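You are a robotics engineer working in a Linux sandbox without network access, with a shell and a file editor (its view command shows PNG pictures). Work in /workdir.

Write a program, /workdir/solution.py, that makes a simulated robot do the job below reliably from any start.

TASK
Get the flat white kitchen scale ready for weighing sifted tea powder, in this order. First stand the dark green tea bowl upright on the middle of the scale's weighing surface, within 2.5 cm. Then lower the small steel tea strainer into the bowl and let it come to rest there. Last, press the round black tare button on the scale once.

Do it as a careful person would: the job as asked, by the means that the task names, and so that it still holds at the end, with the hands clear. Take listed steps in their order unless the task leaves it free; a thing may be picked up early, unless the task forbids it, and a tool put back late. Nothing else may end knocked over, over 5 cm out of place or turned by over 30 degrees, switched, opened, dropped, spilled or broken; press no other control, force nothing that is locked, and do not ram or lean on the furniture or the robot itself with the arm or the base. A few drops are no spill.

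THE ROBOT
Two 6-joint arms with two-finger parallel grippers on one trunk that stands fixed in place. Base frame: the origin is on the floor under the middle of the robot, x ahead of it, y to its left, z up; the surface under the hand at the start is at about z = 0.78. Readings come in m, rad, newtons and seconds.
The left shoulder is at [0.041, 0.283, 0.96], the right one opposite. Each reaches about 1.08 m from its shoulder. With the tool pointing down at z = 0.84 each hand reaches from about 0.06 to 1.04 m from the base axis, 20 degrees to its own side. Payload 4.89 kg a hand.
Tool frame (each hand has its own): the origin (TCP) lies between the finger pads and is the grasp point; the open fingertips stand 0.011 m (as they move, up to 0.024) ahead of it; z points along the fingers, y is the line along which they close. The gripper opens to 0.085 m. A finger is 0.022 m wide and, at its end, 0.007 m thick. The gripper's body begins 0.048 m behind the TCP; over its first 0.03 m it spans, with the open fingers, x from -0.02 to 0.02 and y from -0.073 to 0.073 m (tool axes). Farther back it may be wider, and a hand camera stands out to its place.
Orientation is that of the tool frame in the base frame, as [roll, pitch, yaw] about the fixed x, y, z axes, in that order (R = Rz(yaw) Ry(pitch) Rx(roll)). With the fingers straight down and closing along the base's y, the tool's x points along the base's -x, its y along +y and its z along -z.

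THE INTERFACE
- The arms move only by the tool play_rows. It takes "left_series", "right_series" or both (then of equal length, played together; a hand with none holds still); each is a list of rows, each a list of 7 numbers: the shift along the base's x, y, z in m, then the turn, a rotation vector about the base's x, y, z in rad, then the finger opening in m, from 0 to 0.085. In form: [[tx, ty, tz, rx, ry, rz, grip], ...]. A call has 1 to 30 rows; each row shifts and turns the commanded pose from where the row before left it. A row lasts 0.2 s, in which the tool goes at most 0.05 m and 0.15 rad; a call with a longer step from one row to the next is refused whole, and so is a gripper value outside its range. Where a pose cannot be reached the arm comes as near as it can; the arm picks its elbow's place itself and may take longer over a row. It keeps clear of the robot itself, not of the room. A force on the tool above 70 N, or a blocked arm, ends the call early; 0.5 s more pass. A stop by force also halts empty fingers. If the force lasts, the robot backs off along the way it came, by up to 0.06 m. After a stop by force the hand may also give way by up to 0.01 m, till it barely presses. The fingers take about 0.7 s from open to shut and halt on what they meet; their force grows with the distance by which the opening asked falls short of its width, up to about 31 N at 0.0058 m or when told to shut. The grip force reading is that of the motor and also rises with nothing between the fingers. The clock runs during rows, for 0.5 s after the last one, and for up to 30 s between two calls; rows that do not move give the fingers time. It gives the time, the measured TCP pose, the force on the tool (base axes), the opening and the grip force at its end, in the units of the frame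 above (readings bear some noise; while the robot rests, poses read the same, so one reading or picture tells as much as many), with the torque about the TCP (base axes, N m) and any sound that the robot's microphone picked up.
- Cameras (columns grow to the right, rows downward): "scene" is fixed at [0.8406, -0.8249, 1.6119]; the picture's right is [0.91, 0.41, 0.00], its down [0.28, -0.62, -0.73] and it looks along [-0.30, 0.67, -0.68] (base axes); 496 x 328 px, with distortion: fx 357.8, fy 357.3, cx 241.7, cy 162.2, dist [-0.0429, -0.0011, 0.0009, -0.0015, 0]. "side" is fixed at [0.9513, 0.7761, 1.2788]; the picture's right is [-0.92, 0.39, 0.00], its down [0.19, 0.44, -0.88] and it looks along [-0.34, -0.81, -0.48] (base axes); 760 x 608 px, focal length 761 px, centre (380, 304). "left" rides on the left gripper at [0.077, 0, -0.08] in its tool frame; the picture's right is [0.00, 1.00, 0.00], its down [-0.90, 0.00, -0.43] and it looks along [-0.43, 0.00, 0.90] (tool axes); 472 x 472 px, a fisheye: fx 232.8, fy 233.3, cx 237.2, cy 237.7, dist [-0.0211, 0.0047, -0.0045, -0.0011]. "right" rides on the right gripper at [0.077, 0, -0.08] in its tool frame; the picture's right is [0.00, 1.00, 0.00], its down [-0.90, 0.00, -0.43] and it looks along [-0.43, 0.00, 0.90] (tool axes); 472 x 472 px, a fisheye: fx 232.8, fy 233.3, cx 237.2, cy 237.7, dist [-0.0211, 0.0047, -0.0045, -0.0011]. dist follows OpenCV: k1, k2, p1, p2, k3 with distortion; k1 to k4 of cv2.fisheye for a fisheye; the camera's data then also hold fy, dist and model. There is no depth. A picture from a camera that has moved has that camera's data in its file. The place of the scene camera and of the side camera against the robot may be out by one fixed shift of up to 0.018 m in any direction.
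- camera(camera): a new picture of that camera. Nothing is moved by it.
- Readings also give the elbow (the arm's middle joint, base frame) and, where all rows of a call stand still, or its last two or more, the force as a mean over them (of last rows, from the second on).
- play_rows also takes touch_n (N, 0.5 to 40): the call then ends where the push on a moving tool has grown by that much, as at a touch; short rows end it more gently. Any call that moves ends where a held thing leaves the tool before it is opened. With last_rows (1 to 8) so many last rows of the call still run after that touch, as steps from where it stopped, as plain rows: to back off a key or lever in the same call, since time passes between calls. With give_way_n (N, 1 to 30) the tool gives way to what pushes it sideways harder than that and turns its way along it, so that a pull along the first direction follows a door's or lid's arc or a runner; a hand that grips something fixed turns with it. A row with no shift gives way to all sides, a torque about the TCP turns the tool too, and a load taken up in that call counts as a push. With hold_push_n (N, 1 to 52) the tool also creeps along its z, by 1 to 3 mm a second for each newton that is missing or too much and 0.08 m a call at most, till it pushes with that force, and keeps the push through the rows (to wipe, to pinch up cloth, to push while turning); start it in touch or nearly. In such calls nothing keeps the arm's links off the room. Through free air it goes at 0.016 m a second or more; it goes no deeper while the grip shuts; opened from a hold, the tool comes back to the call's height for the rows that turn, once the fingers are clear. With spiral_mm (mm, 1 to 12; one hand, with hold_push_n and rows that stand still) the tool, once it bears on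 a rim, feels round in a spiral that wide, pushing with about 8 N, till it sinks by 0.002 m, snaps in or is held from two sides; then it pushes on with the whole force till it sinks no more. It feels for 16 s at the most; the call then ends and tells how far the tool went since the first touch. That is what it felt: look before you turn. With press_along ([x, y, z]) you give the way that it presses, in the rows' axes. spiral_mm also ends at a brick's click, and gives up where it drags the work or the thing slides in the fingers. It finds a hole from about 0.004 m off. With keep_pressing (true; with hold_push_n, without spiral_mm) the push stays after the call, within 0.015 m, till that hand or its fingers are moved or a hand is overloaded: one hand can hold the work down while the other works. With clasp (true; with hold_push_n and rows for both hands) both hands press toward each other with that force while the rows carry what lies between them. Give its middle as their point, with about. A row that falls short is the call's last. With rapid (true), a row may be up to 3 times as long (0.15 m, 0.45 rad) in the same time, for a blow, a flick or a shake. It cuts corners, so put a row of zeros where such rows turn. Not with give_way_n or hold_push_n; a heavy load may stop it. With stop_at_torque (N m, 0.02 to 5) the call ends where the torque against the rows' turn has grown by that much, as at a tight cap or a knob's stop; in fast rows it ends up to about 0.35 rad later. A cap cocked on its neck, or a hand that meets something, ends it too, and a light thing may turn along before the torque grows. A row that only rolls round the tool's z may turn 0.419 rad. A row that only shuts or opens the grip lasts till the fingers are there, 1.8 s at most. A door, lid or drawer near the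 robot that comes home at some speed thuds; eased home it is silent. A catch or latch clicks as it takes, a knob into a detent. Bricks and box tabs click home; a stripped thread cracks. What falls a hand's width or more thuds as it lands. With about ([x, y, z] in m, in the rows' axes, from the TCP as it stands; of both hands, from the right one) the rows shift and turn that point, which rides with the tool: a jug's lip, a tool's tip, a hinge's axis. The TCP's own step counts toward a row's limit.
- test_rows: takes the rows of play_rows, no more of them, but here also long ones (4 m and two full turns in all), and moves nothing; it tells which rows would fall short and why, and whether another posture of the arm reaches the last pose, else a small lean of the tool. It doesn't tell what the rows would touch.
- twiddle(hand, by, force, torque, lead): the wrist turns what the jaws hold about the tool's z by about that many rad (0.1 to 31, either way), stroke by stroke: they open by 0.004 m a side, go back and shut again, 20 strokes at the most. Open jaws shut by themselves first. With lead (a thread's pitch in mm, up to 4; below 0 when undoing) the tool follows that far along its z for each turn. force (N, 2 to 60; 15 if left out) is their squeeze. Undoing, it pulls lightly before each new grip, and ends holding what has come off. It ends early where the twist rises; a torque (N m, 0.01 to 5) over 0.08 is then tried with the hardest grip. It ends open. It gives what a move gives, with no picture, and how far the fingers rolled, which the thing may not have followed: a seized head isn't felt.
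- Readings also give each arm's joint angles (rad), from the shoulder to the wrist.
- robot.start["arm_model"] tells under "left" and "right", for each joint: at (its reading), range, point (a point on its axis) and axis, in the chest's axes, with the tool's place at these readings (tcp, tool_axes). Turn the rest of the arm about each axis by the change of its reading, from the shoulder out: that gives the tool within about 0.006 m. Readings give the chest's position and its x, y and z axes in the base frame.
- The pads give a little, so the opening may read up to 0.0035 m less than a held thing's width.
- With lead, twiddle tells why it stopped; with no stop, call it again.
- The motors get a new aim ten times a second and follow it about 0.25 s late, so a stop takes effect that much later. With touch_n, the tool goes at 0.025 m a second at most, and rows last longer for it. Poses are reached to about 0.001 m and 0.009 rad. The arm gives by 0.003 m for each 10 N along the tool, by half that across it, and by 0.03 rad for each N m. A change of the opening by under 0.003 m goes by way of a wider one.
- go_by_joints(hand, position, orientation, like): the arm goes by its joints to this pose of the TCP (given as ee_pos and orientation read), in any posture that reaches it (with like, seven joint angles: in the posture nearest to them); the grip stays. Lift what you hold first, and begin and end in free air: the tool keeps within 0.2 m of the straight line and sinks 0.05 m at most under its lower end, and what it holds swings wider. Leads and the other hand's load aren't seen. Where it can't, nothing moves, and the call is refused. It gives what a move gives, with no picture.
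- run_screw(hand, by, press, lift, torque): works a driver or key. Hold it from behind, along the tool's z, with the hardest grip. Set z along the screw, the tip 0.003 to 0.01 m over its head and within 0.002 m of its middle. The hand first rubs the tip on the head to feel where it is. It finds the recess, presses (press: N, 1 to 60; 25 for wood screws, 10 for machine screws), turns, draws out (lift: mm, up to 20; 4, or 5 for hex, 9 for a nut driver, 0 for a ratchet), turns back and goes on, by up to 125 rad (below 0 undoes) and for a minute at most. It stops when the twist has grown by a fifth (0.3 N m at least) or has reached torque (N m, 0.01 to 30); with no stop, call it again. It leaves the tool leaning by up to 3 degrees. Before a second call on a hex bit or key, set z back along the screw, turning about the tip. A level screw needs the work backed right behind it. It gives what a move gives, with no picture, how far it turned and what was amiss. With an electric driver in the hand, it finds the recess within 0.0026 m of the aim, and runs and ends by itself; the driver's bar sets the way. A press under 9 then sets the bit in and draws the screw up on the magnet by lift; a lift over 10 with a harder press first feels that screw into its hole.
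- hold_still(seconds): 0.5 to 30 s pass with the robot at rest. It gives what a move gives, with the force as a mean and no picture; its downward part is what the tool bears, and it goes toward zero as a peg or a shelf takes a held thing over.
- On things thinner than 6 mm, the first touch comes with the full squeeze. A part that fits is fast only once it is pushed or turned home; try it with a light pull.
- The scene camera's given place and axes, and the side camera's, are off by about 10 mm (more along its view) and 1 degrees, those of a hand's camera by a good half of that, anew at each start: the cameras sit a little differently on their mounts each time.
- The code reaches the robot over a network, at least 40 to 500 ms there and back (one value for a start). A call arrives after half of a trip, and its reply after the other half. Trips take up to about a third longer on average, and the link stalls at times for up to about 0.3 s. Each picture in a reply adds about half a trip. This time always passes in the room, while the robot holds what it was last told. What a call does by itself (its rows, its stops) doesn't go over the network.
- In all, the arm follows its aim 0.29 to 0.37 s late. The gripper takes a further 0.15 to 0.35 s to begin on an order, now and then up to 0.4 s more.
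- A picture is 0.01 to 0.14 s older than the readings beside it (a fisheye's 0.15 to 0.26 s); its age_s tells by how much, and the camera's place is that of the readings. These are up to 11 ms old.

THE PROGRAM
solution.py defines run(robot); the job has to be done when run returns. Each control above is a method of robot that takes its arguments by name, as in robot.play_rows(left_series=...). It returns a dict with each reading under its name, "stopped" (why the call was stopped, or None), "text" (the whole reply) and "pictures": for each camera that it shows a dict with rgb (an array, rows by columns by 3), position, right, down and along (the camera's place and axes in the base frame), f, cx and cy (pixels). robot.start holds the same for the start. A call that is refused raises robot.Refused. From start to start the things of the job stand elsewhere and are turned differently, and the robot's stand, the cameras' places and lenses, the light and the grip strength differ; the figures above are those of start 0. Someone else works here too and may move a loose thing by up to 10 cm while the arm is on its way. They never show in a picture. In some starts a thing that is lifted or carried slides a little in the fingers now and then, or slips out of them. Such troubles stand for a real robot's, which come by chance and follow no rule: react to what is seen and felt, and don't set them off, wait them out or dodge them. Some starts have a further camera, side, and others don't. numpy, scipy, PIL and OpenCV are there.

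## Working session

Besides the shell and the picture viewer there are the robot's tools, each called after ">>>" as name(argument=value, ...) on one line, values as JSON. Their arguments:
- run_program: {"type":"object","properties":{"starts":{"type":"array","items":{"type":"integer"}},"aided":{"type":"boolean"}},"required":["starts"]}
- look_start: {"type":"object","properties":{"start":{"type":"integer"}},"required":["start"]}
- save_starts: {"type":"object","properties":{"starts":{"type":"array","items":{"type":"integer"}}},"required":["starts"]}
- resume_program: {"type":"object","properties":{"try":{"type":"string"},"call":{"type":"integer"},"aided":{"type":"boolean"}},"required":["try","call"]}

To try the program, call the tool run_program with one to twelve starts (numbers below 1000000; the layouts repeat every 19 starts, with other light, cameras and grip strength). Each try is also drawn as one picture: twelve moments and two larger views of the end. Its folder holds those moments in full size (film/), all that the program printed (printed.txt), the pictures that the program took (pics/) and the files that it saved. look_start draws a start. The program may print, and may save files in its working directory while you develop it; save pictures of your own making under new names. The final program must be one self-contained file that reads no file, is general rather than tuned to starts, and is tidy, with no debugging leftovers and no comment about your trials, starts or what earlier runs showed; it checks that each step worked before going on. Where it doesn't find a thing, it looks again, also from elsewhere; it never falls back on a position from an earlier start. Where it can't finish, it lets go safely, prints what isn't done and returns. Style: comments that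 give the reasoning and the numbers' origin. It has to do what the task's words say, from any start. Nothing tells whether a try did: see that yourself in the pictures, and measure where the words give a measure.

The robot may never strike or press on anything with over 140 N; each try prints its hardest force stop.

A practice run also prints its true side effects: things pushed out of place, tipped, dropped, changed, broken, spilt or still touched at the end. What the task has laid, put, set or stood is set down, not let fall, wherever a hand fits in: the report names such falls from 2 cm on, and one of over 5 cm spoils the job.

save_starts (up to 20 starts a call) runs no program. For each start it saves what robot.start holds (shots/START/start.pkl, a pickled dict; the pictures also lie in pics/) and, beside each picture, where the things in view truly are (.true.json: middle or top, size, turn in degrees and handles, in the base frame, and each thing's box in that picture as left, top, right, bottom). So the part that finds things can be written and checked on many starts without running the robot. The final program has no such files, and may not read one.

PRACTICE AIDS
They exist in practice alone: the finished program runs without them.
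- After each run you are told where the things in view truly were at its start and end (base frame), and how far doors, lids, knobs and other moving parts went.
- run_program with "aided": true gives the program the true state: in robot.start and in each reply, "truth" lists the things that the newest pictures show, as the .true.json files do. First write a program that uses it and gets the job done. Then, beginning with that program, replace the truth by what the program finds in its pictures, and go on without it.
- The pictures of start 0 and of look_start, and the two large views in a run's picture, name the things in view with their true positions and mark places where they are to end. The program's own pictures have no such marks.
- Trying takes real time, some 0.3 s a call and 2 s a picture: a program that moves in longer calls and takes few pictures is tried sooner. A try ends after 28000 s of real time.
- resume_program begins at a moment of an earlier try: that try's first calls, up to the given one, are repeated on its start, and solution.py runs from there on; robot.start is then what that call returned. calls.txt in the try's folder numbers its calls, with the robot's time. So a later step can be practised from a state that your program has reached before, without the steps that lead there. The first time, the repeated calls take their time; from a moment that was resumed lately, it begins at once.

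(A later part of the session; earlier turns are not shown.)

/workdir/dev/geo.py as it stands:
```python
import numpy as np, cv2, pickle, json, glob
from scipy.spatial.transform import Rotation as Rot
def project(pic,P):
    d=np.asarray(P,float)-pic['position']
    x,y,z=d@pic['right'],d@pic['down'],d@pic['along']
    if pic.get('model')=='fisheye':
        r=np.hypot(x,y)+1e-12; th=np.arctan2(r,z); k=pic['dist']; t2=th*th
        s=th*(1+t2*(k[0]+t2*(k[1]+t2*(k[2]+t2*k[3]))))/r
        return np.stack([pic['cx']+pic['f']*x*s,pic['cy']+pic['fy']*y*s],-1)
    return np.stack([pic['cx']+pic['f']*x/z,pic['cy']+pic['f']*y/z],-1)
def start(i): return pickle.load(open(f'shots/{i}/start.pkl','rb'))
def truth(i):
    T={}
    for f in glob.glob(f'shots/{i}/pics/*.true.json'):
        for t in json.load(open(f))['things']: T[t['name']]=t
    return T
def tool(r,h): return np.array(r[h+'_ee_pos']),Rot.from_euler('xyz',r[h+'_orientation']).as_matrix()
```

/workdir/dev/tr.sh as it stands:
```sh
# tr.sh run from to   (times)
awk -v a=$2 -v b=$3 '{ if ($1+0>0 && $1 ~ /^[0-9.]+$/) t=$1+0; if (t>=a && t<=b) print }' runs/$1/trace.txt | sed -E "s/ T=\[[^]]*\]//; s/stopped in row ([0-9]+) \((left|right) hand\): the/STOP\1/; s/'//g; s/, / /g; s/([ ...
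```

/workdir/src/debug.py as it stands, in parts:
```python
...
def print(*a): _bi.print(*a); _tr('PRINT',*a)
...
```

>>> run_program(starts=[2,4,6,7], aided=true)

```text
start 2: the program ran to its end; ended at 152 s after 83 calls; force stops 0; side effects: none; picture: runs/014_start2/film.png
truly, at the start (base frame, m): tea bowl middle [0.926, 0.455, 0.81], turned -178.0 degrees; kitchen scale pan top [0.748, 0.02, 0.798], turned -90.0 degrees; tea strainer middle [0.378, -0.185, 0.804], turned 102.0 degrees; kitchen scale tare button middle [0.644, -0.035, 0.799], slid to -0.0 (shut 0.0, open 0.002); plastic cup middle [0.682, 0.329, 0.926], turned -90.0 degrees; plastic cup middle [0.682, 0.329, 0.921], turned -90.0 degrees; plastic cup middle [0.682, 0.329, 0.916], turned -90.0 degrees; plastic cup middle [0.682, 0.329, 0.911], turned -90.0 degrees; plastic cup middle [0.682, 0.329, 0.906], turned -90.0 degrees; plastic cup middle [0.682, 0.329, 0.901], turned -90.0 degrees; plastic cup middle [0.682, 0.329, 0.896], turned -90.0 degrees; plastic cup middle [0.682, 0.329, 0.891], turned -90.0 degrees; plastic cup middle [0.682, 0.329, 0.886], turned -90.0 degrees; plastic cup middle [0.682, 0.329, 0.881], turned -90.0 degrees; plastic cup middle [0.682, 0.329, 0.876], turned -90.0 degrees; plastic cup middle [0.682, 0.329, 0.872], turned -90.0 degrees
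truly, at the end (base frame, m): tea bowl middle [0.749, 0.018, 0.828], turned -180.0 degrees; kitchen scale pan top [0.748, 0.02, 0.798], turned -90.0 degrees; tea strainer middle [0.748, -0.023, 0.855], turned 90.0 degrees; kitchen scale tare button middle [0.644, -0.035, 0.799], slid to -0.0 (shut 0.0, open 0.002); plastic cup middle [0.682, 0.329, 0.926], turned -90.0 degrees; plastic cup middle [0.682, 0.329, 0.921], turned -90.0 degrees; plastic cup middle [0.682, 0.329, 0.916], turned -90.0 degrees; plastic cup middle [0.682, 0.329, 0.911], turned -90.0 degrees; plastic cup middle [0.682, 0.329, 0.906], turned -90.0 degrees; plastic cup middle [0.682, 0.329, 0.901], turned -90.0 degrees; plastic cup middle [0.682, 0.329, 0.896], turned -90.0 degrees; plastic cup middle [0.682, 0.329, 0.891], turned -90.0 degrees; plastic cup middle [0.682, 0.329, 0.886], turned -90.0 degrees; plastic cup middle [0.682, 0.329, 0.881], turned -90.0 degrees; plastic cup middle [0.682, 0.329, 0.876], turned -90.0 degrees; plastic cup middle [0.682, 0.329, 0.872], turned -90.0 degrees
truly, parts that move: kitchen scale tare button slides from 0 (shut) to 2 (open) mm: -0 at the start, -0 to -0 on the way, -0 at the end
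inject {'left': None, 'right': 0.2}
Trying the strainer again: it slipped out of the fingers.
Done: the bowl stands 1 mm from the middle of the scale, the strainer rests in it, and tare is pressed.

start 4: the program ran to its end; ended at 200 s after 110 calls; force stops 0; side effects: none; picture: runs/014_start4/film.png
truly, at the start (base frame, m): tea bowl middle [0.769, 0.346, 0.81], turned -166.0 degrees; kitchen scale pan top [0.698, -0.08, 0.798], turned -90.0 degrees; tea strainer middle [0.276, -0.368, 0.804], turned -61.0 degrees; kitchen scale tare button middle [0.594, -0.135, 0.799], slid to -0.0 (shut 0.0, open 0.002); plastic cup middle [0.632, 0.229, 0.926], turned -90.0 degrees; plastic cup middle [0.632, 0.229, 0.921], turned -90.0 degrees; plastic cup middle [0.632, 0.229, 0.916], turned -90.0 degrees; plastic cup middle [0.632, 0.229, 0.911], turned -90.0 degrees; plastic cup middle [0.632, 0.229, 0.906], turned -90.0 degrees; plastic cup middle [0.632, 0.229, 0.901], turned -90.0 degrees; plastic cup middle [0.632, 0.229, 0.896], turned -90.0 degrees; plastic cup middle [0.632, 0.229, 0.891], turned -90.0 degrees; plastic cup middle [0.632, 0.229, 0.886], turned -90.0 degrees; plastic cup middle [0.632, 0.229, 0.881], turned -90.0 degrees; plastic cup middle [0.632, 0.229, 0.876], turned -90.0 degrees; plastic cup middle [0.632, 0.229, 0.872], turned -90.0 degrees
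truly, at the end (base frame, m): tea bowl middle [0.707, -0.085, 0.828], turned 142.0 degrees; kitchen scale pan top [0.698, -0.08, 0.798], turned -90.0 degrees; tea strainer middle [0.708, -0.126, 0.856], turned 88.0 degrees; kitchen scale tare button middle [0.594, -0.135, 0.799], slid to -0.0 (shut 0.0, open 0.002); plastic cup middle [0.632, 0.229, 0.926], turned -90.0 degrees; plastic cup middle [0.632, 0.229, 0.921], turned -90.0 degrees; plastic cup middle [0.632, 0.229, 0.916], turned -90.0 degrees; plastic cup middle [0.632, 0.229, 0.911], turned -90.0 degrees; plastic cup middle [0.632, 0.229, 0.906], turned -90.0 degrees; plastic cup middle [0.632, 0.229, 0.901], turned -90.0 degrees; plastic cup middle [0.632, 0.229, 0.896], turned -90.0 degrees; plastic cup middle [0.632, 0.229, 0.891], turned -90.0 degrees; plastic cup middle [0.632, 0.229, 0.886], turned -90.0 degrees; plastic cup middle [0.632, 0.229, 0.881], turned -90.0 degrees; plastic cup middle [0.632, 0.229, 0.876], turned -90.0 degrees; plastic cup middle [0.632, 0.229, 0.872], turned -90.0 degrees
truly, parts that move: kitchen scale tare button slides from 0 (shut) to 2 (open) mm: -0 at the start, -0 to -0 on the way, -0 at the end
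inject {'left': None, 'right': 0.14}
Trying the strainer again: it slipped out of the fingers.
Trying the strainer again: it is no longer where it was.
Trying the strainer again: it slipped out of the fingers.
Done: the bowl stands 10 mm from the middle of the scale, the strainer rests in it, and tare is pressed.

start 6: the program did not end by itself; ended at 92 s after 57 calls; force stops 0; side effects: the physics blew up; spilled 131 ml or g; tea bowl is still touched; tea bowl is still touched; sake cup is still touched; plastic cup is still touched; picture: runs/014_start6/film.png
truly, at the start (base frame, m): tea bowl middle [0.839, 0.378, 0.81], turned -47.0 degrees; kitchen scale pan top [0.698, -0.03, 0.798], turned -90.0 degrees; tea strainer middle [0.384, -0.201, 0.804], turned -167.0 degrees; kitchen scale tare button middle [0.594, -0.085, 0.799], slid to -0.0 (shut 0.0, open 0.002); plastic cup middle [0.632, 0.279, 0.926], turned -90.0 degrees; plastic cup middle [0.632, 0.279, 0.921], turned -90.0 degrees; plastic cup middle [0.632, 0.279, 0.916], turned -90.0 degrees; plastic cup middle [0.632, 0.279, 0.911], turned -90.0 degrees; plastic cup middle [0.632, 0.279, 0.906], turned -90.0 degrees; plastic cup middle [0.632, 0.279, 0.901], turned -90.0 degrees; plastic cup middle [0.632, 0.279, 0.896], turned -90.0 degrees; plastic cup middle [0.632, 0.279, 0.891], turned -90.0 degrees; plastic cup middle [0.632, 0.279, 0.886], turned -90.0 degrees; plastic cup middle [0.632, 0.279, 0.881], turned -90.0 degrees; plastic cup middle [0.632, 0.279, 0.876], turned -90.0 degrees; plastic cup middle [0.632, 0.279, 0.872], turned -90.0 degrees
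truly, parts that move: kitchen scale tare button slides from 0 (shut) to 2 (open) mm: -0 at the start, -0.4 to -0 on the way, -0.4 at the end
inject {'left': None, 'right': 0.08}
Trying the strainer again: it slipped out of the fingers.

start 7: the program ran to its end; ended at 151 s after 89 calls; force stops 0; side effects: none; picture: runs/014_start7/film.png
truly, at the start (base frame, m): tea bowl middle [0.872, 0.401, 0.81], turned -149.0 degrees; kitchen scale pan top [0.698, 0.02, 0.798], turned -90.0 degrees; tea strainer middle [0.384, -0.401, 0.804], turned -136.0 degrees; kitchen scale tare button middle [0.594, -0.035, 0.799], slid to -0.0 (shut 0.0, open 0.002); plastic cup middle [0.632, 0.329, 0.926], turned -90.0 degrees; plastic cup middle [0.632, 0.329, 0.921], turned -90.0 degrees; plastic cup middle [0.632, 0.329, 0.916], turned -90.0 degrees; plastic cup middle [0.632, 0.329, 0.911], turned -90.0 degrees; plastic cup middle [0.632, 0.329, 0.906], turned -90.0 degrees; plastic cup middle [0.632, 0.329, 0.901], turned -90.0 degrees; plastic cup middle [0.632, 0.329, 0.896], turned -90.0 degrees; kitchen scale middle [0.68, 0.02, 0.789], turned -90.0 degrees; plastic cup middle [0.632, 0.329, 0.891], turned -90.0 degrees; plastic cup middle [0.632, 0.329, 0.886], turned -90.0 degrees; plastic glove middle [0.659, -0.232, 0.782], its own corners [[0.552, -0.172, 0.78], [0.54, -0.315, 0.78], [0.676, -0.355, 0.796], [0.764, -0.167, 0.79]], 100% lying open; plastic cup middle [0.632, 0.329, 0.881], turned -90.0 degrees
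truly, at the end (base frame, m): tea bowl middle [0.703, 0.02, 0.828], turned -166.0 degrees; kitchen scale pan top [0.698, 0.02, 0.798], turned -90.0 degrees; tea strainer middle [0.699, -0.025, 0.855], turned 93.0 degrees; kitchen scale tare button middle [0.594, -0.035, 0.799], slid to -0.0 (shut 0.0, open 0.002); plastic cup middle [0.632, 0.329, 0.926], turned -90.0 degrees; plastic cup middle [0.632, 0.329, 0.921], turned -90.0 degrees; plastic cup middle [0.632, 0.329, 0.916], turned -90.0 degrees; plastic cup middle [0.632, 0.329, 0.911], turned -90.0 degrees; plastic cup middle [0.632, 0.329, 0.906], turned -90.0 degrees; plastic cup middle [0.632, 0.329, 0.901], turned -90.0 degrees; plastic cup middle [0.632, 0.329, 0.896], turned -90.0 degrees; plastic cup middle [0.632, 0.329, 0.891], turned -90.0 degrees; plastic cup middle [0.632, 0.329, 0.886], turned -90.0 degrees; plastic cup middle [0.632, 0.329, 0.881], turned -90.0 degrees; plastic cup middle [0.632, 0.329, 0.876], turned -90.0 degrees; plastic cup middle [0.632, 0.329, 0.872], turned -90.0 degrees
truly, parts that move: kitchen scale tare button slides from 0 (shut) to 2 (open) mm: -0 at the start, -0 to -0 on the way, -0 at the end
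inject {'left': None, 'right': 0.012}
Trying the strainer again: it slipped out of the fingers.
Trying the strainer again: it slipped out of the fingers.
Done: the bowl stands 5 mm from the middle of the scale, the strainer rests in it, and tare is pressed.
```

```bash
cd /workdir && ls runs/014_start6 runs/014_start6/pics | tail -32; bash dev/tr.sh 014_start6 72 100; tail -4 runs/014_start6/calls.txt; echo; bash dev/tr.sh 014_start4 70 180 | grep -v "upward\|lower_until" | cut -c1-130
```

```text
013_left.json
013_left.png
016_left.json
016_left.png
019_left.json
019_left.png
031_left.json
031_left.png
034_left.json
034_left.png
036_right.json
036_right.png
040_right.json
040_right.png
042_right.json
042_right.png
047_right.json
047_right.png
051_left.json
051_left.png
052_right.json
052_right.png
054_right.json
054_right.png
058_right.json
058_right.png
061_right.json
061_right.png
065_right.json
065_right.png
067_right.json
067_right.png
 79.1 r travel [.720 -.068 1.071 | 180 0 -0] w=.0853 F=[.8 -.5 .1] 
 look 19 right .99 (bowl [.702 -.029 .828] -58.0 0) (strainer [.613 -.195 .804] 58.0 3)
 find_strainer .80 [.638 -.157 .815 | 57 14 0]
 84.9 r travel [.597 -.222 .890 | 57 -0 0] w=.0853 F=[-.7 .1 .5] 
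 look 20 right .99 (bowl [.702 -.029 .828] -58.0 0) (strainer [.613 -.195 .804] 58.0 3)
 find_strainer .97 [.639 -.157 .815 | 58 14 0]
 fit_strainer .97 [.639 -.157 .815 | 58 14 0]
 87.1 r grip_strainer [.597 -.224 .855 | 58 -0 -0] w=.0404 F=[.0 .1 -.9] 
 look 21 right .99 (bowl [.702 -.029 .828] -58.0 0) (strainer [.613 -.195 .804] 58.0 3)
 fit_strainer .93 [.641 -.158 .817 | 57 15 1]
 91.1 r grip_strainer [.597 -.222 .810 | 58 0 0] w=.0404 F=[.4 -.4 1.0] 
 92.0 r set_grip [.581 -.133 .978 | 63 -0 -11] w=.0022 F=[-.01 -.24 -.05] stopped in row 1: the simulation cannot go on; the commanded pose is now th 
54 87.1 s play_rows
55 87.1 s camera
56 91.1 s play_rows
57 92.0 s play_rows

 74.2 r bring_strainer_near [.399 -.279 .846 | 85 -1 -11] w=.0183 F=[.1 .2 -1.1] 
 76.2 r bring_strainer_near [.424 -.269 .847 | 44 -2 -11] w=.0 F=[.0 -.1 -.7] 
PRINT Trying the strainer again: it slipped out of the fingers.
 77.1 r rise_to [.424 -.269 .847 | 44 -2 -11] w=.0 F=[.1 -.7 -.8] STOP1 held thing left the tool; the commanded 
 78.5 r set_grip [.424 -.269 .846 | 44 -2 -11] w=.0 F=[.05 .02 .24] 
 80.0 r rise_to [.425 -.268 .916 | 44 -1 -11] w=.0 F=[.5 -.3 -.4] 
 85.9 r travel [.515 -.216 1.069 | 180 -0 0] w=.0853 F=[.1 -.8 -.5] 
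 look 15 right .98 (bowl [.707 -.085 .828] 142.0 0) (strainer [.435 -.259 .804] 67.0 3)
 find_strainer .92 [.449 -.216 .815 | 69 14 0]
 91.7 r travel [.420 -.290 .891 | 69 -0 0] w=.0853 F=[.4 -.6 .7] 
 look 16 right .98 (bowl [.707 -.085 .828] 142.0 0) (strainer [.435 -.259 .804] 67.0 3)
 find_strainer 1.00 [.449 -.217 .815 | 68 14 0]
 fit_strainer 1.00 [.449 -.217 .815 | 68 14 0]
 94.3 r grip_strainer [.421 -.288 .854 | 68 -0 -0] w=.0395 F=[.2 -.3 -.2] 
 look 17 right .98 (bowl [.707 -.085 .828] 142.0 0) (strainer [.388 -.211 .804] 81.0 3)
 fit_strainer .02 [.457 -.216 .807 | 66 18 -2]
PRINT Trying the strainer again: it is no longer where it was.
 96.1 r rise_to [.421 -.287 .917 | 68 -0 -0] w=.0395 F=[.2 .0 -.2] 
 101.0 r travel [.488 -.216 1.070 | 180 0 0] w=.0848 F=[1.2 -1.0 .0] 
 look 18 right .98 (bowl [.707 -.085 .828] 142.0 0) (strainer [.388 -.211 .804] 81.0 3)
 find_strainer .83 [.392 -.167 .815 | 82 14 0]
 106.5 r travel [.379 -.243 .890 | 82 -0 -0] w=.0848 F=[-.2 -.1 -.4] 
 look 19 right .98 (bowl [.707 -.085 .828] 142.0 0) (strainer [.388 -.211 .804] 81.0 3)
 find_strainer .85 [.392 -.166 .815 | 82 14 0]
 fit_strainer .89 [.391 -.167 .818 | 83 15 -1]
 109.1 r grip_strainer [.383 -.244 .857 | 82 -0 0] w=.0403 F=[.1 -.4 -.3] 
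 look 20 right .98 (bowl [.707 -.085 .828] 142.0 0) (strainer [.388 -.211 .804] 81.0 3)
 fit_strainer .85 [.392 -.170 .816 | 82 16 2]
 113.5 r grip_strainer [.381 -.243 .813 | 83 0 0] w=.0403 F=[.0 -.2 .7] 
 115.6 r set_grip [.381 -.243 .813 | 83 0 0] w=.018 F=[-.06 -.14 .1] 
 117.4 r move_strainer [.382 -.244 .847 | 83 0 0] w=.018 F=[.3 -.7 -.6] 
 look 21 right .98 (bowl [.707 -.085 .828] 142.0 0) (strainer [.386 -.211 .838] 82.0 3)
 fit_held .82 [.389 -.166 .854 | 84 15 -1]
 120.2 r bring_strainer_near [.423 -.270 .848 | 44 0 -0] w=.018 F=[-.3 .5 .7] 
 look 22 left .96 (bowl [.707 -.085 .828] 142.0 0) (strainer [.447 -.247 .822] 46.0 24)
 find_bowl .71 [.707 -.087 .855 | 0 0 0]
 look 23 right .98 (bowl [.707 -.085 .828] 142.0 0) (strainer [.447 -.247 .822] 46.0 24)
 fit_held .94 [.478 -.214 .816 | 45 -12 -2]
 126.2 r bring_strainer_near [.594 -.242 .949 | 43 -7 2] w=.0 F=[.21 -.25 .11] 
PRINT Trying the strainer again: it slipped out of the fingers.
 131.8 r travel [.684 -.189 1.069 | 180 0 0] w=.0852 F=[.1 .2 .1] 
 look 24 right .98 (bowl [.707 -.085 .828] 142.0 0) (strainer [.536 -.256 .804] 41.0 3)
 find_strainer .95 [.570 -.226 .815 | 40 14 0]
 138.6 r travel [.511 -.274 .891 | 41 -0 -0] w=.0852 F=[.3 -.5 -.7] 
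 look 25 right .98 (bowl [.707 -.085 .828] 142.0 0) (strainer [.536 -.256 .804] 41.0 3)
 find_strainer 1.00 [.567 -.225 .815 | 41 14 0]
 fit_strainer 1.00 [.567 -.225 .817 | 41 15 -0]
 141.2 r grip_strainer [.509 -.278 .857 | 41 -0 0] w=.0405 F=[-.3 -.4 .4] 
 look 26 right .98 (bowl [.707 -.085 .828] 142.0 0) (strainer [.536 -.256 .804] 41.0 3)
 fit_strainer 1.00 [.566 -.225 .818 | 42 16 -1]
 145.8 r grip_strainer [.509 -.275 .812 | 41 0 -0] w=.0405 F=[-.3 .1 .5] 
 147.9 r set_grip [.509 -.275 .812 | 41 0 -0] w=.018 F=[-.02 -.12 .04] 
 149.8 r move_strainer [.509 -.276 .847 | 41 0 -0] w=.018 F=[.0 -.2 -.7] 
 look 27 right .98 (bowl [.707 -.085 .828] 142.0 0) (strainer [.535 -.254 .836] 41.0 5)
 fit_held 1.00 [.567 -.225 .846 | 41 10 -0]
 152.4 r bring_strainer_near [.424 -.270 .850 | 45 0 0] w=.018 F=[.4 -1.0 -.2] 
 look 28 left .96 (bowl [.707 -.085 .828] 142.0 0) (strainer [.448 -.246 .839] 45.0 5)
 find_bowl .71 [.706 -.086 .855 | 0 0 0]
 look 29 right .98 (bowl [.707 -.085 .828] 142.0 0) (strainer [.448 -.246 .839] 45.0 5)
 fit_held 1.00 [.479 -.215 .848 | 45 10 0]
 156.6 r bring_strainer_near [.599 -.236 .947 | 44 -28 -0] w=.018 F=[-.9 -.1 .3] 
 look 30 right .98 (bowl [.707 -.085 .828] 142.0 0) (strainer [.617 -.22 .922] 44.0 33)
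 fit_held .99 [.647 -.189 .911 | 44 -17 -0]
 159.6 r hang_strainer_over_bowl [.707 -.146 .946 | 89 -31 -0] w=.018 F=[.0 1.1 -.4] 
 look 31 right .98 (bowl [.707 -.085 .828] 142.0 0) (strainer [.708 -.123 .919] 89.0 35)
 fit_held .97 [.707 -.079 .907 | 90 -19 0]
 fit_bowl .66 [.705 -.084 .855 | 0 0 0]
 174.7 r set_grip [.707 -.146 .886 | 89 -30 -0] w=.0477 F=[.06 -.02 .43] 
 176.7 r release [.708 -.146 .945 | 89 -30 -0] w=.0477 F=[.8 -.2 -.4] 
 178.9 r strainer_is_seated [.706 -.165 .946 | 89 -0 -0] w=.085 F=[.0 .8 -.5] 
 look 32 right .98 (bowl [.707 -.085 .828] 142.0 0) (strainer [.708 -.126 .856] 88.0 30)
 find_strainer .74 [.708 -.084 .855 | 89 0 0]
 fit_scale .83 [.680 -.079 .798 | 1 0 0]
 find_bowl .90 [.705 -.083 .855 | 0 0 0]
```

View /workdir/runs/014_start6/film.png

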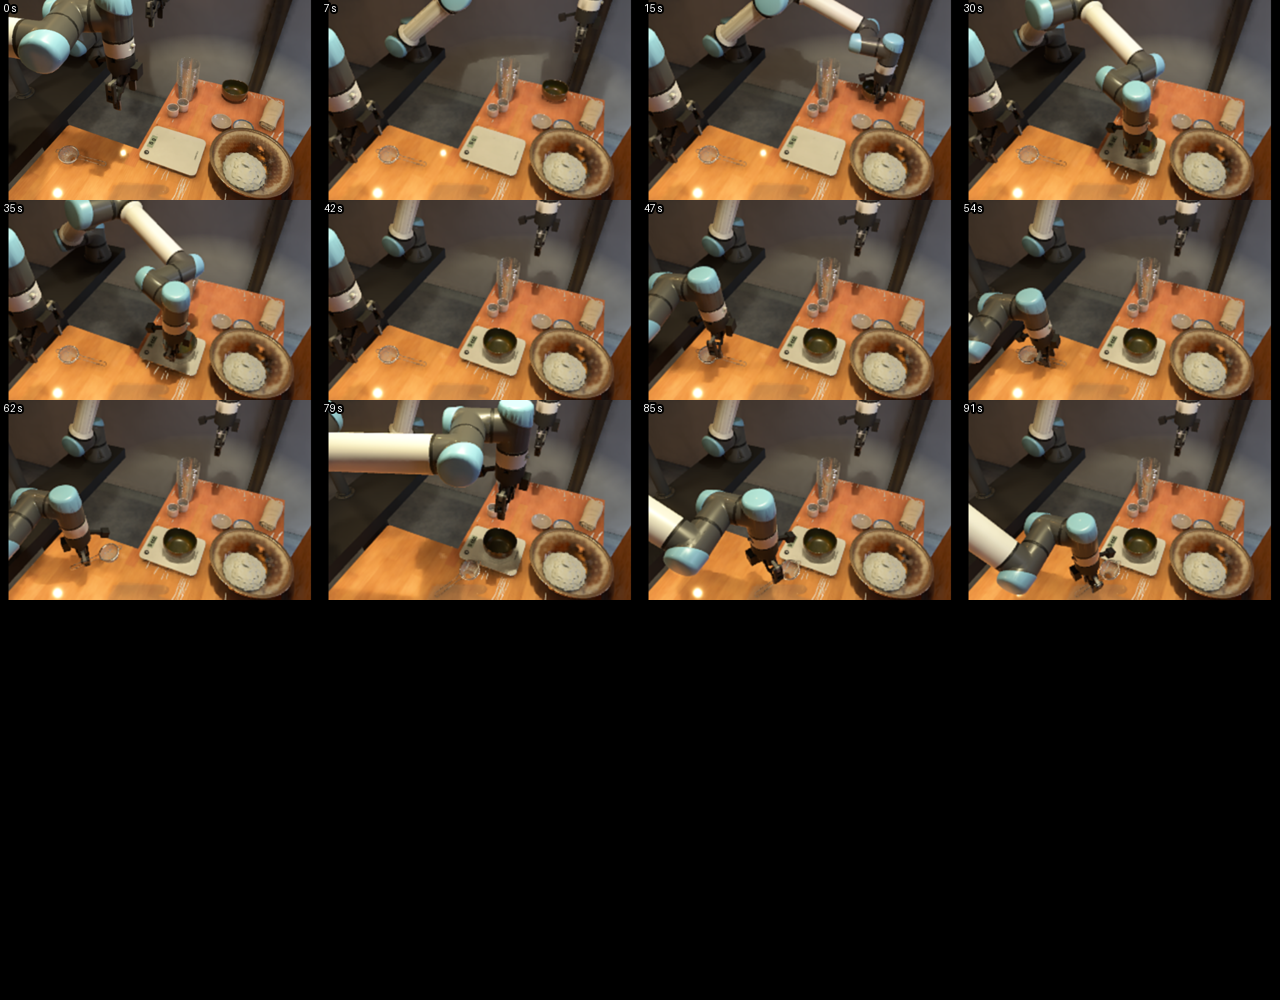

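```bash
cd /workdir && python3 - <<'E'
import cv2,numpy as np
ims=[cv2.resize(cv2.imread(f'runs/014_start6/pics/{n}_right.png'),None,fx=1.4,fy=1.4,interpolation=cv2.INTER_CUBIC) for n in('061','065','067')]
cv2.imwrite('dev/v.png',np.hstack(ims))
E
grep -l "slipped" runs/*/printed.txt | while read f; do d=$(dirname $f); echo "== $d $(grep inject $f)"; awk '/ set_grip/ && /w=0.0(0[3-9]|1[0-9])/ {g=$1} /^PRINT.*slipped/{print "   grasp",g,"lost",last} $1+0>0{last=$1" "$2" "$3" "$4" "$5" "$6}' $d/trace.txt; done; ls runs | wc -l
python3 - <<'E'
import json,glob
for f in sorted(glob.glob('/workdir/shots/6/pics/*.true.json'))[:4]:
    d=json.load(open(f)); th=d['things'] if isinstance(d,dict) else d
    for x in th:
        if 'glove' in x['name']: print(f[-25:],x)
E
```

```text
== runs/007_start4 
   grasp 65.5 lost 67.9 r move_strainer<repeat [0.257 -0.326 0.845
== runs/007_start8 
   grasp 71.0 lost 77.7 r carry_strainer<move_strainer [0.703 -0.299 0.842
== runs/008_start12 
   grasp 17.2 lost 22.0 l move_bowl<repeat [0.800 0.162 0.887
== runs/008_start13 
   grasp 60.0 lost 65.8 r carry_strainer<move_strainer [0.551 -0.365 0.843
== runs/009_start13 inject {'left': 0.15, 'right': 0.08}
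   grasp  lost 28.1 l _p<set_grip [0.713 -0.034 0.883
   grasp  lost 49.5 l _p<move_bowl [0.693 -0.138 0.887
== runs/009_start14 inject {'left': 0.2, 'right': 0.11}
   grasp  lost 27.0 l _p<set_grip [0.753 -0.029 0.886
== runs/009_start3 inject {'left': 0.1, 'right': 0.055}
   grasp  lost 34.1 l _p<set_grip [0.713 -0.094 0.886
== runs/009_start5 inject {'left': 0.06, 'right': 0.03}
   grasp  lost 31.7 l _p<set_grip [0.702 -0.076 0.887
== runs/010_start13 inject {'left': 0.25, 'right': 0.08}
   grasp 18.8 lost 27.0 l set_grip<move_bowl [0.753 0.046 0.884
   grasp 96.8 lost 112.2 r set_grip<carry_strainer [0.704 -0.183 0.947
== runs/010_start14 inject {'left': 0.2, 'right': 0.11}
   grasp 20.0 lost 28.8 l set_grip<move_bowl [0.780 0.036 0.901
   grasp 79.6 lost 93.3 r set_grip<carry_strainer [0.705 -0.271 0.949
== runs/010_start3 inject {'left': 0.125, 'right': 0.055}
   grasp 22.4 lost 33.8 l set_grip<move_bowl [0.702 -0.054 0.886
   grasp 128.5 lost 148.0 r set_grip<carry_strainer [0.702 -0.169 0.948
== runs/010_start5 inject {'left': None, 'right': 0.03}
   grasp 69.7 lost 87.8 r set_grip<carry_strainer [0.703 -0.108 0.948
== runs/011_start37 
   grasp 61.6 lost 66.3 r bring_strainer_near<carry_strainer [0.374 -0.229 0.847
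   grasp 96.3 lost 102.0 r bring_strainer_near<carry_strainer [0.420 -0.173 0.876
== runs/014_start2 inject {'left': None, 'right': 0.2}
   grasp 65.8 lost 76.2 r bring_strainer_near<move_strainer [0.582 -0.148 0.913
== runs/014_start4 inject {'left': None, 'right': 0.14}
   grasp 64.9 lost 76.2 r bring_strainer_near<move_strainer [0.424 -0.269 0.847
   grasp 115.6 lost 126.2 r bring_strainer_near<move_strainer [0.594 -0.242 0.949
== runs/014_start6 inject {'left': None, 'right': 0.08}
   grasp 55.2 lost 69.5 r hang_strainer_over_bowl<move_strainer [0.658 -0.132 0.950
== runs/014_start7 inject {'left': None, 'right': 0.012}
   grasp 58.5 lost 74.7 r hang_strainer_over_bowl<move_strainer [0.704 -0.044 0.949
   grasp 89.0 lost 91.3 r move_strainer<repeat [0.707 -0.060 0.939
46
```

View /workdir/dev/v.png

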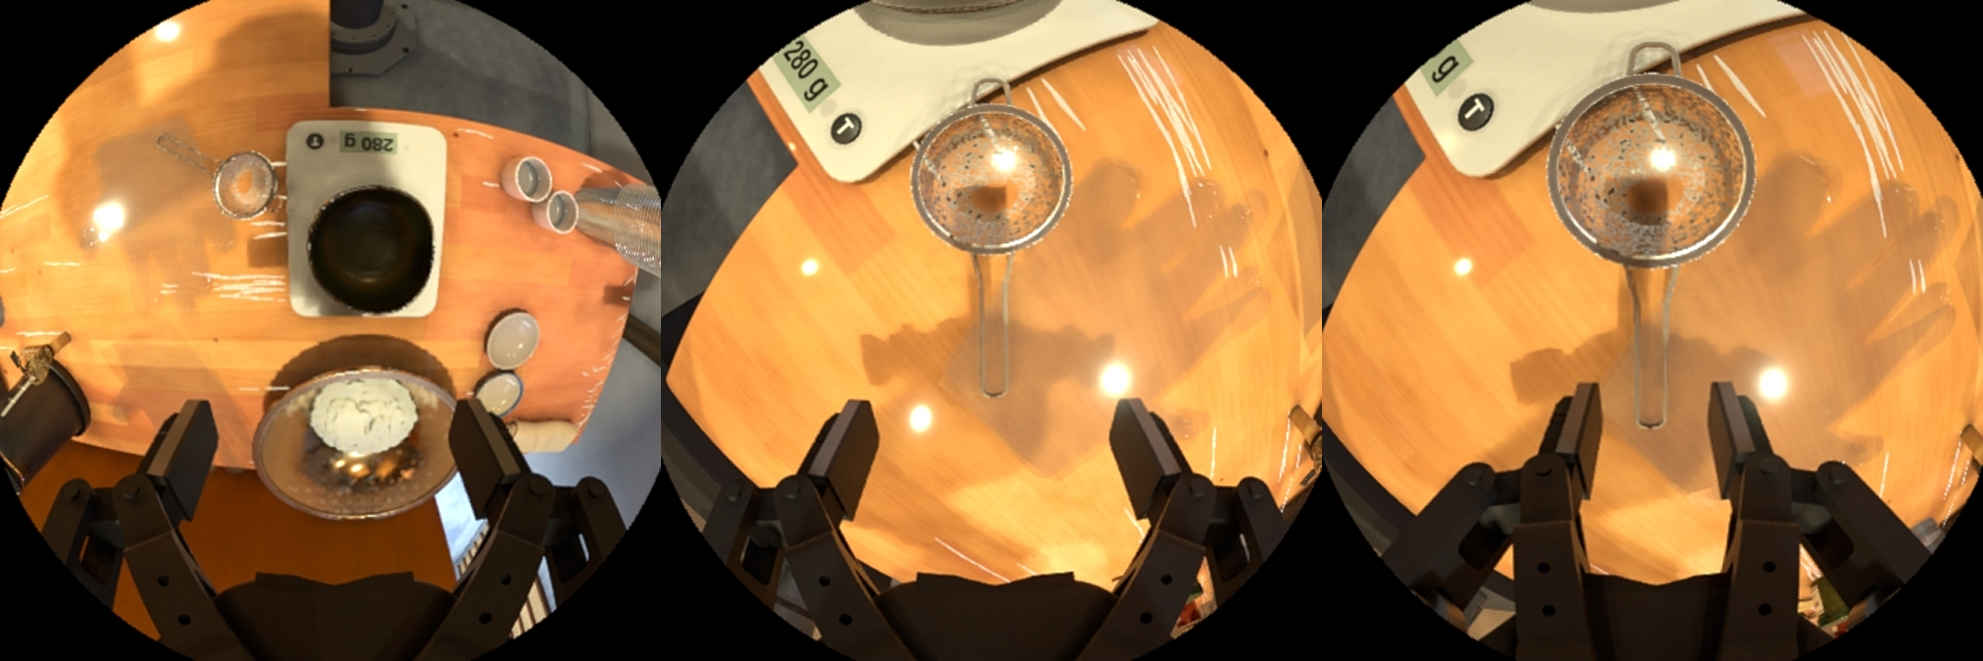

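```bash
cd /workdir && bash dev/tr.sh 014_start7 72 132 | grep -v "upward\|lower_until" | sed -E 's/\(bowl[^)]*\)//' | cut -c1-130; for r in runs/013_* runs/014_start{2,4,7}; do grep -A2 "strainer_is_seated" $r/trace.txt | grep find_strainer | tail -1; done; cat dev/data.py
```

```text
 74.7 r hang_strainer_over_bowl [.704 -.044 .949 | 90 -34 -0] w=.0 F=[.09 .06 -.18] 
PRINT Trying the strainer again: it slipped out of the fingers.
 76.6 r strainer_is_seated [.705 -.059 .946 | 90 -0 -0] w=.0851 F=[-.3 -.9 .7] 
 look 18 right .96  (strainer [.704 -.028 .856] 94.0 30)
 find_strainer .70 [.697 .017 .843 | 96 -15 0]
 fit_scale .85 [.681 .023 .798 | 0 0 0]
 find_bowl .92 [.701 .021 .855 | 0 0 0]
 79.2 r travel [.705 -.060 .959 | 96 0 0] w=.0851 F=[-.4 .0 -.6] 
 look 19 right .96  (strainer [.704 -.028 .856] 94.0 30)
 find_strainer .71 [.701 .017 .855 | 94 0 0]
 fit_strainer .97 [.701 .018 .851 | 94 -13 -0]
 83.0 r grip_strainer [.706 -.059 .928 | 94 -0 0] w=.0401 F=[-.2 -.1 -.2] 
 look 20 right .96  (strainer [.704 -.028 .856] 94.0 30)
 fit_strainer .94 [.701 .018 .850 | 94 -13 -1]
 87.3 r grip_strainer [.705 -.060 .882 | 94 -0 0] w=.0401 F=[.3 .0 .2] 
 89.0 r set_grip [.705 -.060 .882 | 94 -0 0] w=.0178 F=[-.11 .04 .05] 
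 91.3 r move_strainer [.707 -.060 .939 | 94 -0 0] w=.0 F=[.4 .1 .2] STOP9 held thing left the tool; the commanded 
PRINT Trying the strainer again: it slipped out of the fingers.
 93.0 r strainer_is_seated [.705 -.059 .946 | 94 -0 0] w=.085 F=[-.4 .5 .5] 
 look 21 right .96  (strainer [.703 -.037 .858] 93.0 33)
 find_strainer .63 [.701 .010 .855 | 93 0 0]
 fit_scale .82 [.682 .023 .798 | 1 0 0]
 find_bowl .92 [.701 .021 .855 | 0 0 0]
 98.0 r travel [.705 -.069 .950 | 93 0 0] w=.085 F=[-.1 -.1 .7] 
 look 22 right .96  (strainer [.703 -.037 .858] 93.0 33)
 find_strainer .63 [.702 .010 .855 | 93 0 0]
 fit_strainer .74 [.699 .013 .854 | 94 -5 -8]
 103.4 r grip_strainer [.704 -.067 .922 | 94 -0 -0] w=.0404 F=[-.1 -.4 .2] 
 look 23 right .96  (strainer [.703 -.037 .858] 93.0 33)
 fit_strainer .78 [.699 .015 .855 | 94 -16 -10]
 107.5 r grip_strainer [.705 -.068 .877 | 94 0 0] w=.0404 F=[.4 -.6 .7] 
 109.4 r set_grip [.705 -.068 .877 | 94 0 0] w=.0176 F=[.18 -.13 .03] 
 112.5 r move_strainer [.705 -.067 .977 | 94 0 0] w=.0176 F=[-.8 .1 -.6] 
 look 24 right .96  (strainer [.703 -.037 .958] 94.0 33)
 fit_held .93 [.700 .010 .948 | 94 -10 -8]
 114.3 r hang_strainer_over_bowl [.704 -.048 .950 | 89 -9 8] w=.0176 F=[-.5 .4 -.9] 
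 look 25 right .96  (strainer [.702 -.02 .926] 95.0 43)
 fit_held .97 [.700 .021 .907 | 91 -21 0]
 115.6 r hang_strainer_over_bowl [.704 -.044 .948 | 88 -7 8] w=.0176 F=[.3 .3 -.7] 
 look 26 right .96  (strainer [.703 -.016 .926] 94.0 41)
 fit_held .96 [.701 .026 .907 | 91 -18 0]
 fit_bowl .66 [.701 .021 .855 | 0 0 0]
 127.6 r set_grip [.704 -.044 .886 | 88 -7 8] w=.0474 F=[.06 -.33 .56] 
 129.3 r release [.704 -.044 .946 | 88 -7 8] w=.0474 F=[.7 .2 .1] 
 130.8 r strainer_is_seated [.699 -.059 .945 | 88 -0 0] w=.0851 F=[.3 -1.5 -.5] 
 look 27 right .96  (strainer [.699 -.025 .855] 93.0 30)
 find_strainer .74 [.698 .020 .855 | 92 0 0]
 fit_scale .83 [.682 .023 .798 | 1 0 0]
 find_bowl .90 [.701 .022 .855 | 0 0 0]
      find_strainer 0.71 [0.699 -0.080 0.855 | 90 0 0]
      find_strainer 0.86 [0.751 -0.037 0.843 | 90 -15 0]
      find_strainer 0.85 [0.749 0.022 0.843 | 90 -15 0]
      find_strainer 0.74 [0.708 -0.084 0.855 | 89 0 0]
      find_strainer 0.74 [0.698 0.020 0.855 | 92 0 0]
import sys,glob,pickle,os,re; sys.path[:0]=['dev','src']
from geo import start,truth; from mont import mont
import numpy as np, cv2
import main as M
from main import *
def entries(pattern='runs/00[24]_*',starts=range(38)):
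    for i in starts:
        s=start(i)
        for h in('right','left'): yield dict(tag='start',cam=h,pic=s['pictures'][h],read=s,truth=truth(i),start=i)
    for d in sorted(glob.glob(pattern)):
        i=int(d.split('start')[1])
        for k,e in enumerate(pickle.load(open(d+'/log.pkl','rb'))):
            if e['cam'] in('left','right'): yield dict(e,start=i,run=d,k=k)
_c=pickle.load(open('dev/mounts2.pkl','rb')) if os.path.exists('dev/mounts2.pkl') else {}
def toolpose(r,h):
    a,b,c=r[h+'_orientation']; return Pose(*r[h+'_ee_pos'],c,-b,a-np.pi)
def mount(e):
    if 'mount' in e: return e['mount']
    k=(e['start'],e['cam'])
    if k not in _c:
        s=start(k[0]); _c[k]=find_mount_error(s['pictures'][k[1]],toolpose(s,k[1]))[1]; pickle.dump(_c,open('dev/mounts2.pkl','wb'))
    return _c[k]
def pose_of(e): return Pose(*e['pose']) if 'pose' in e else toolpose(e['read'],e['cam'])
def view_of(e):
    v=View(e['pic'],mount(e)); v.hide_gripper(pose_of(e),e['opening'] if 'opening' in e else e['read'][e['cam']+'_width']); return v
def f(p): return '['+' '.join(f'{v:.3f}' for v in p[:3])+' | '+' '.join(f'{np.degrees(v):.0f}' for v in p[3:])+']'
def true_strainer(e):
    t=e['truth']['tea strainer']; T=Pose(*t['centre'],np.radians(t['yaw']),np.radians(14 if t['centre'][2]<.807 else 14-t['tilt'])); return Pose(*T.place([.0453,0,0]),*T[3:])
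def true_scale(e): return Pose(*(np.array(e['truth']['kitchen scale pan']['top'])-PAN))
```

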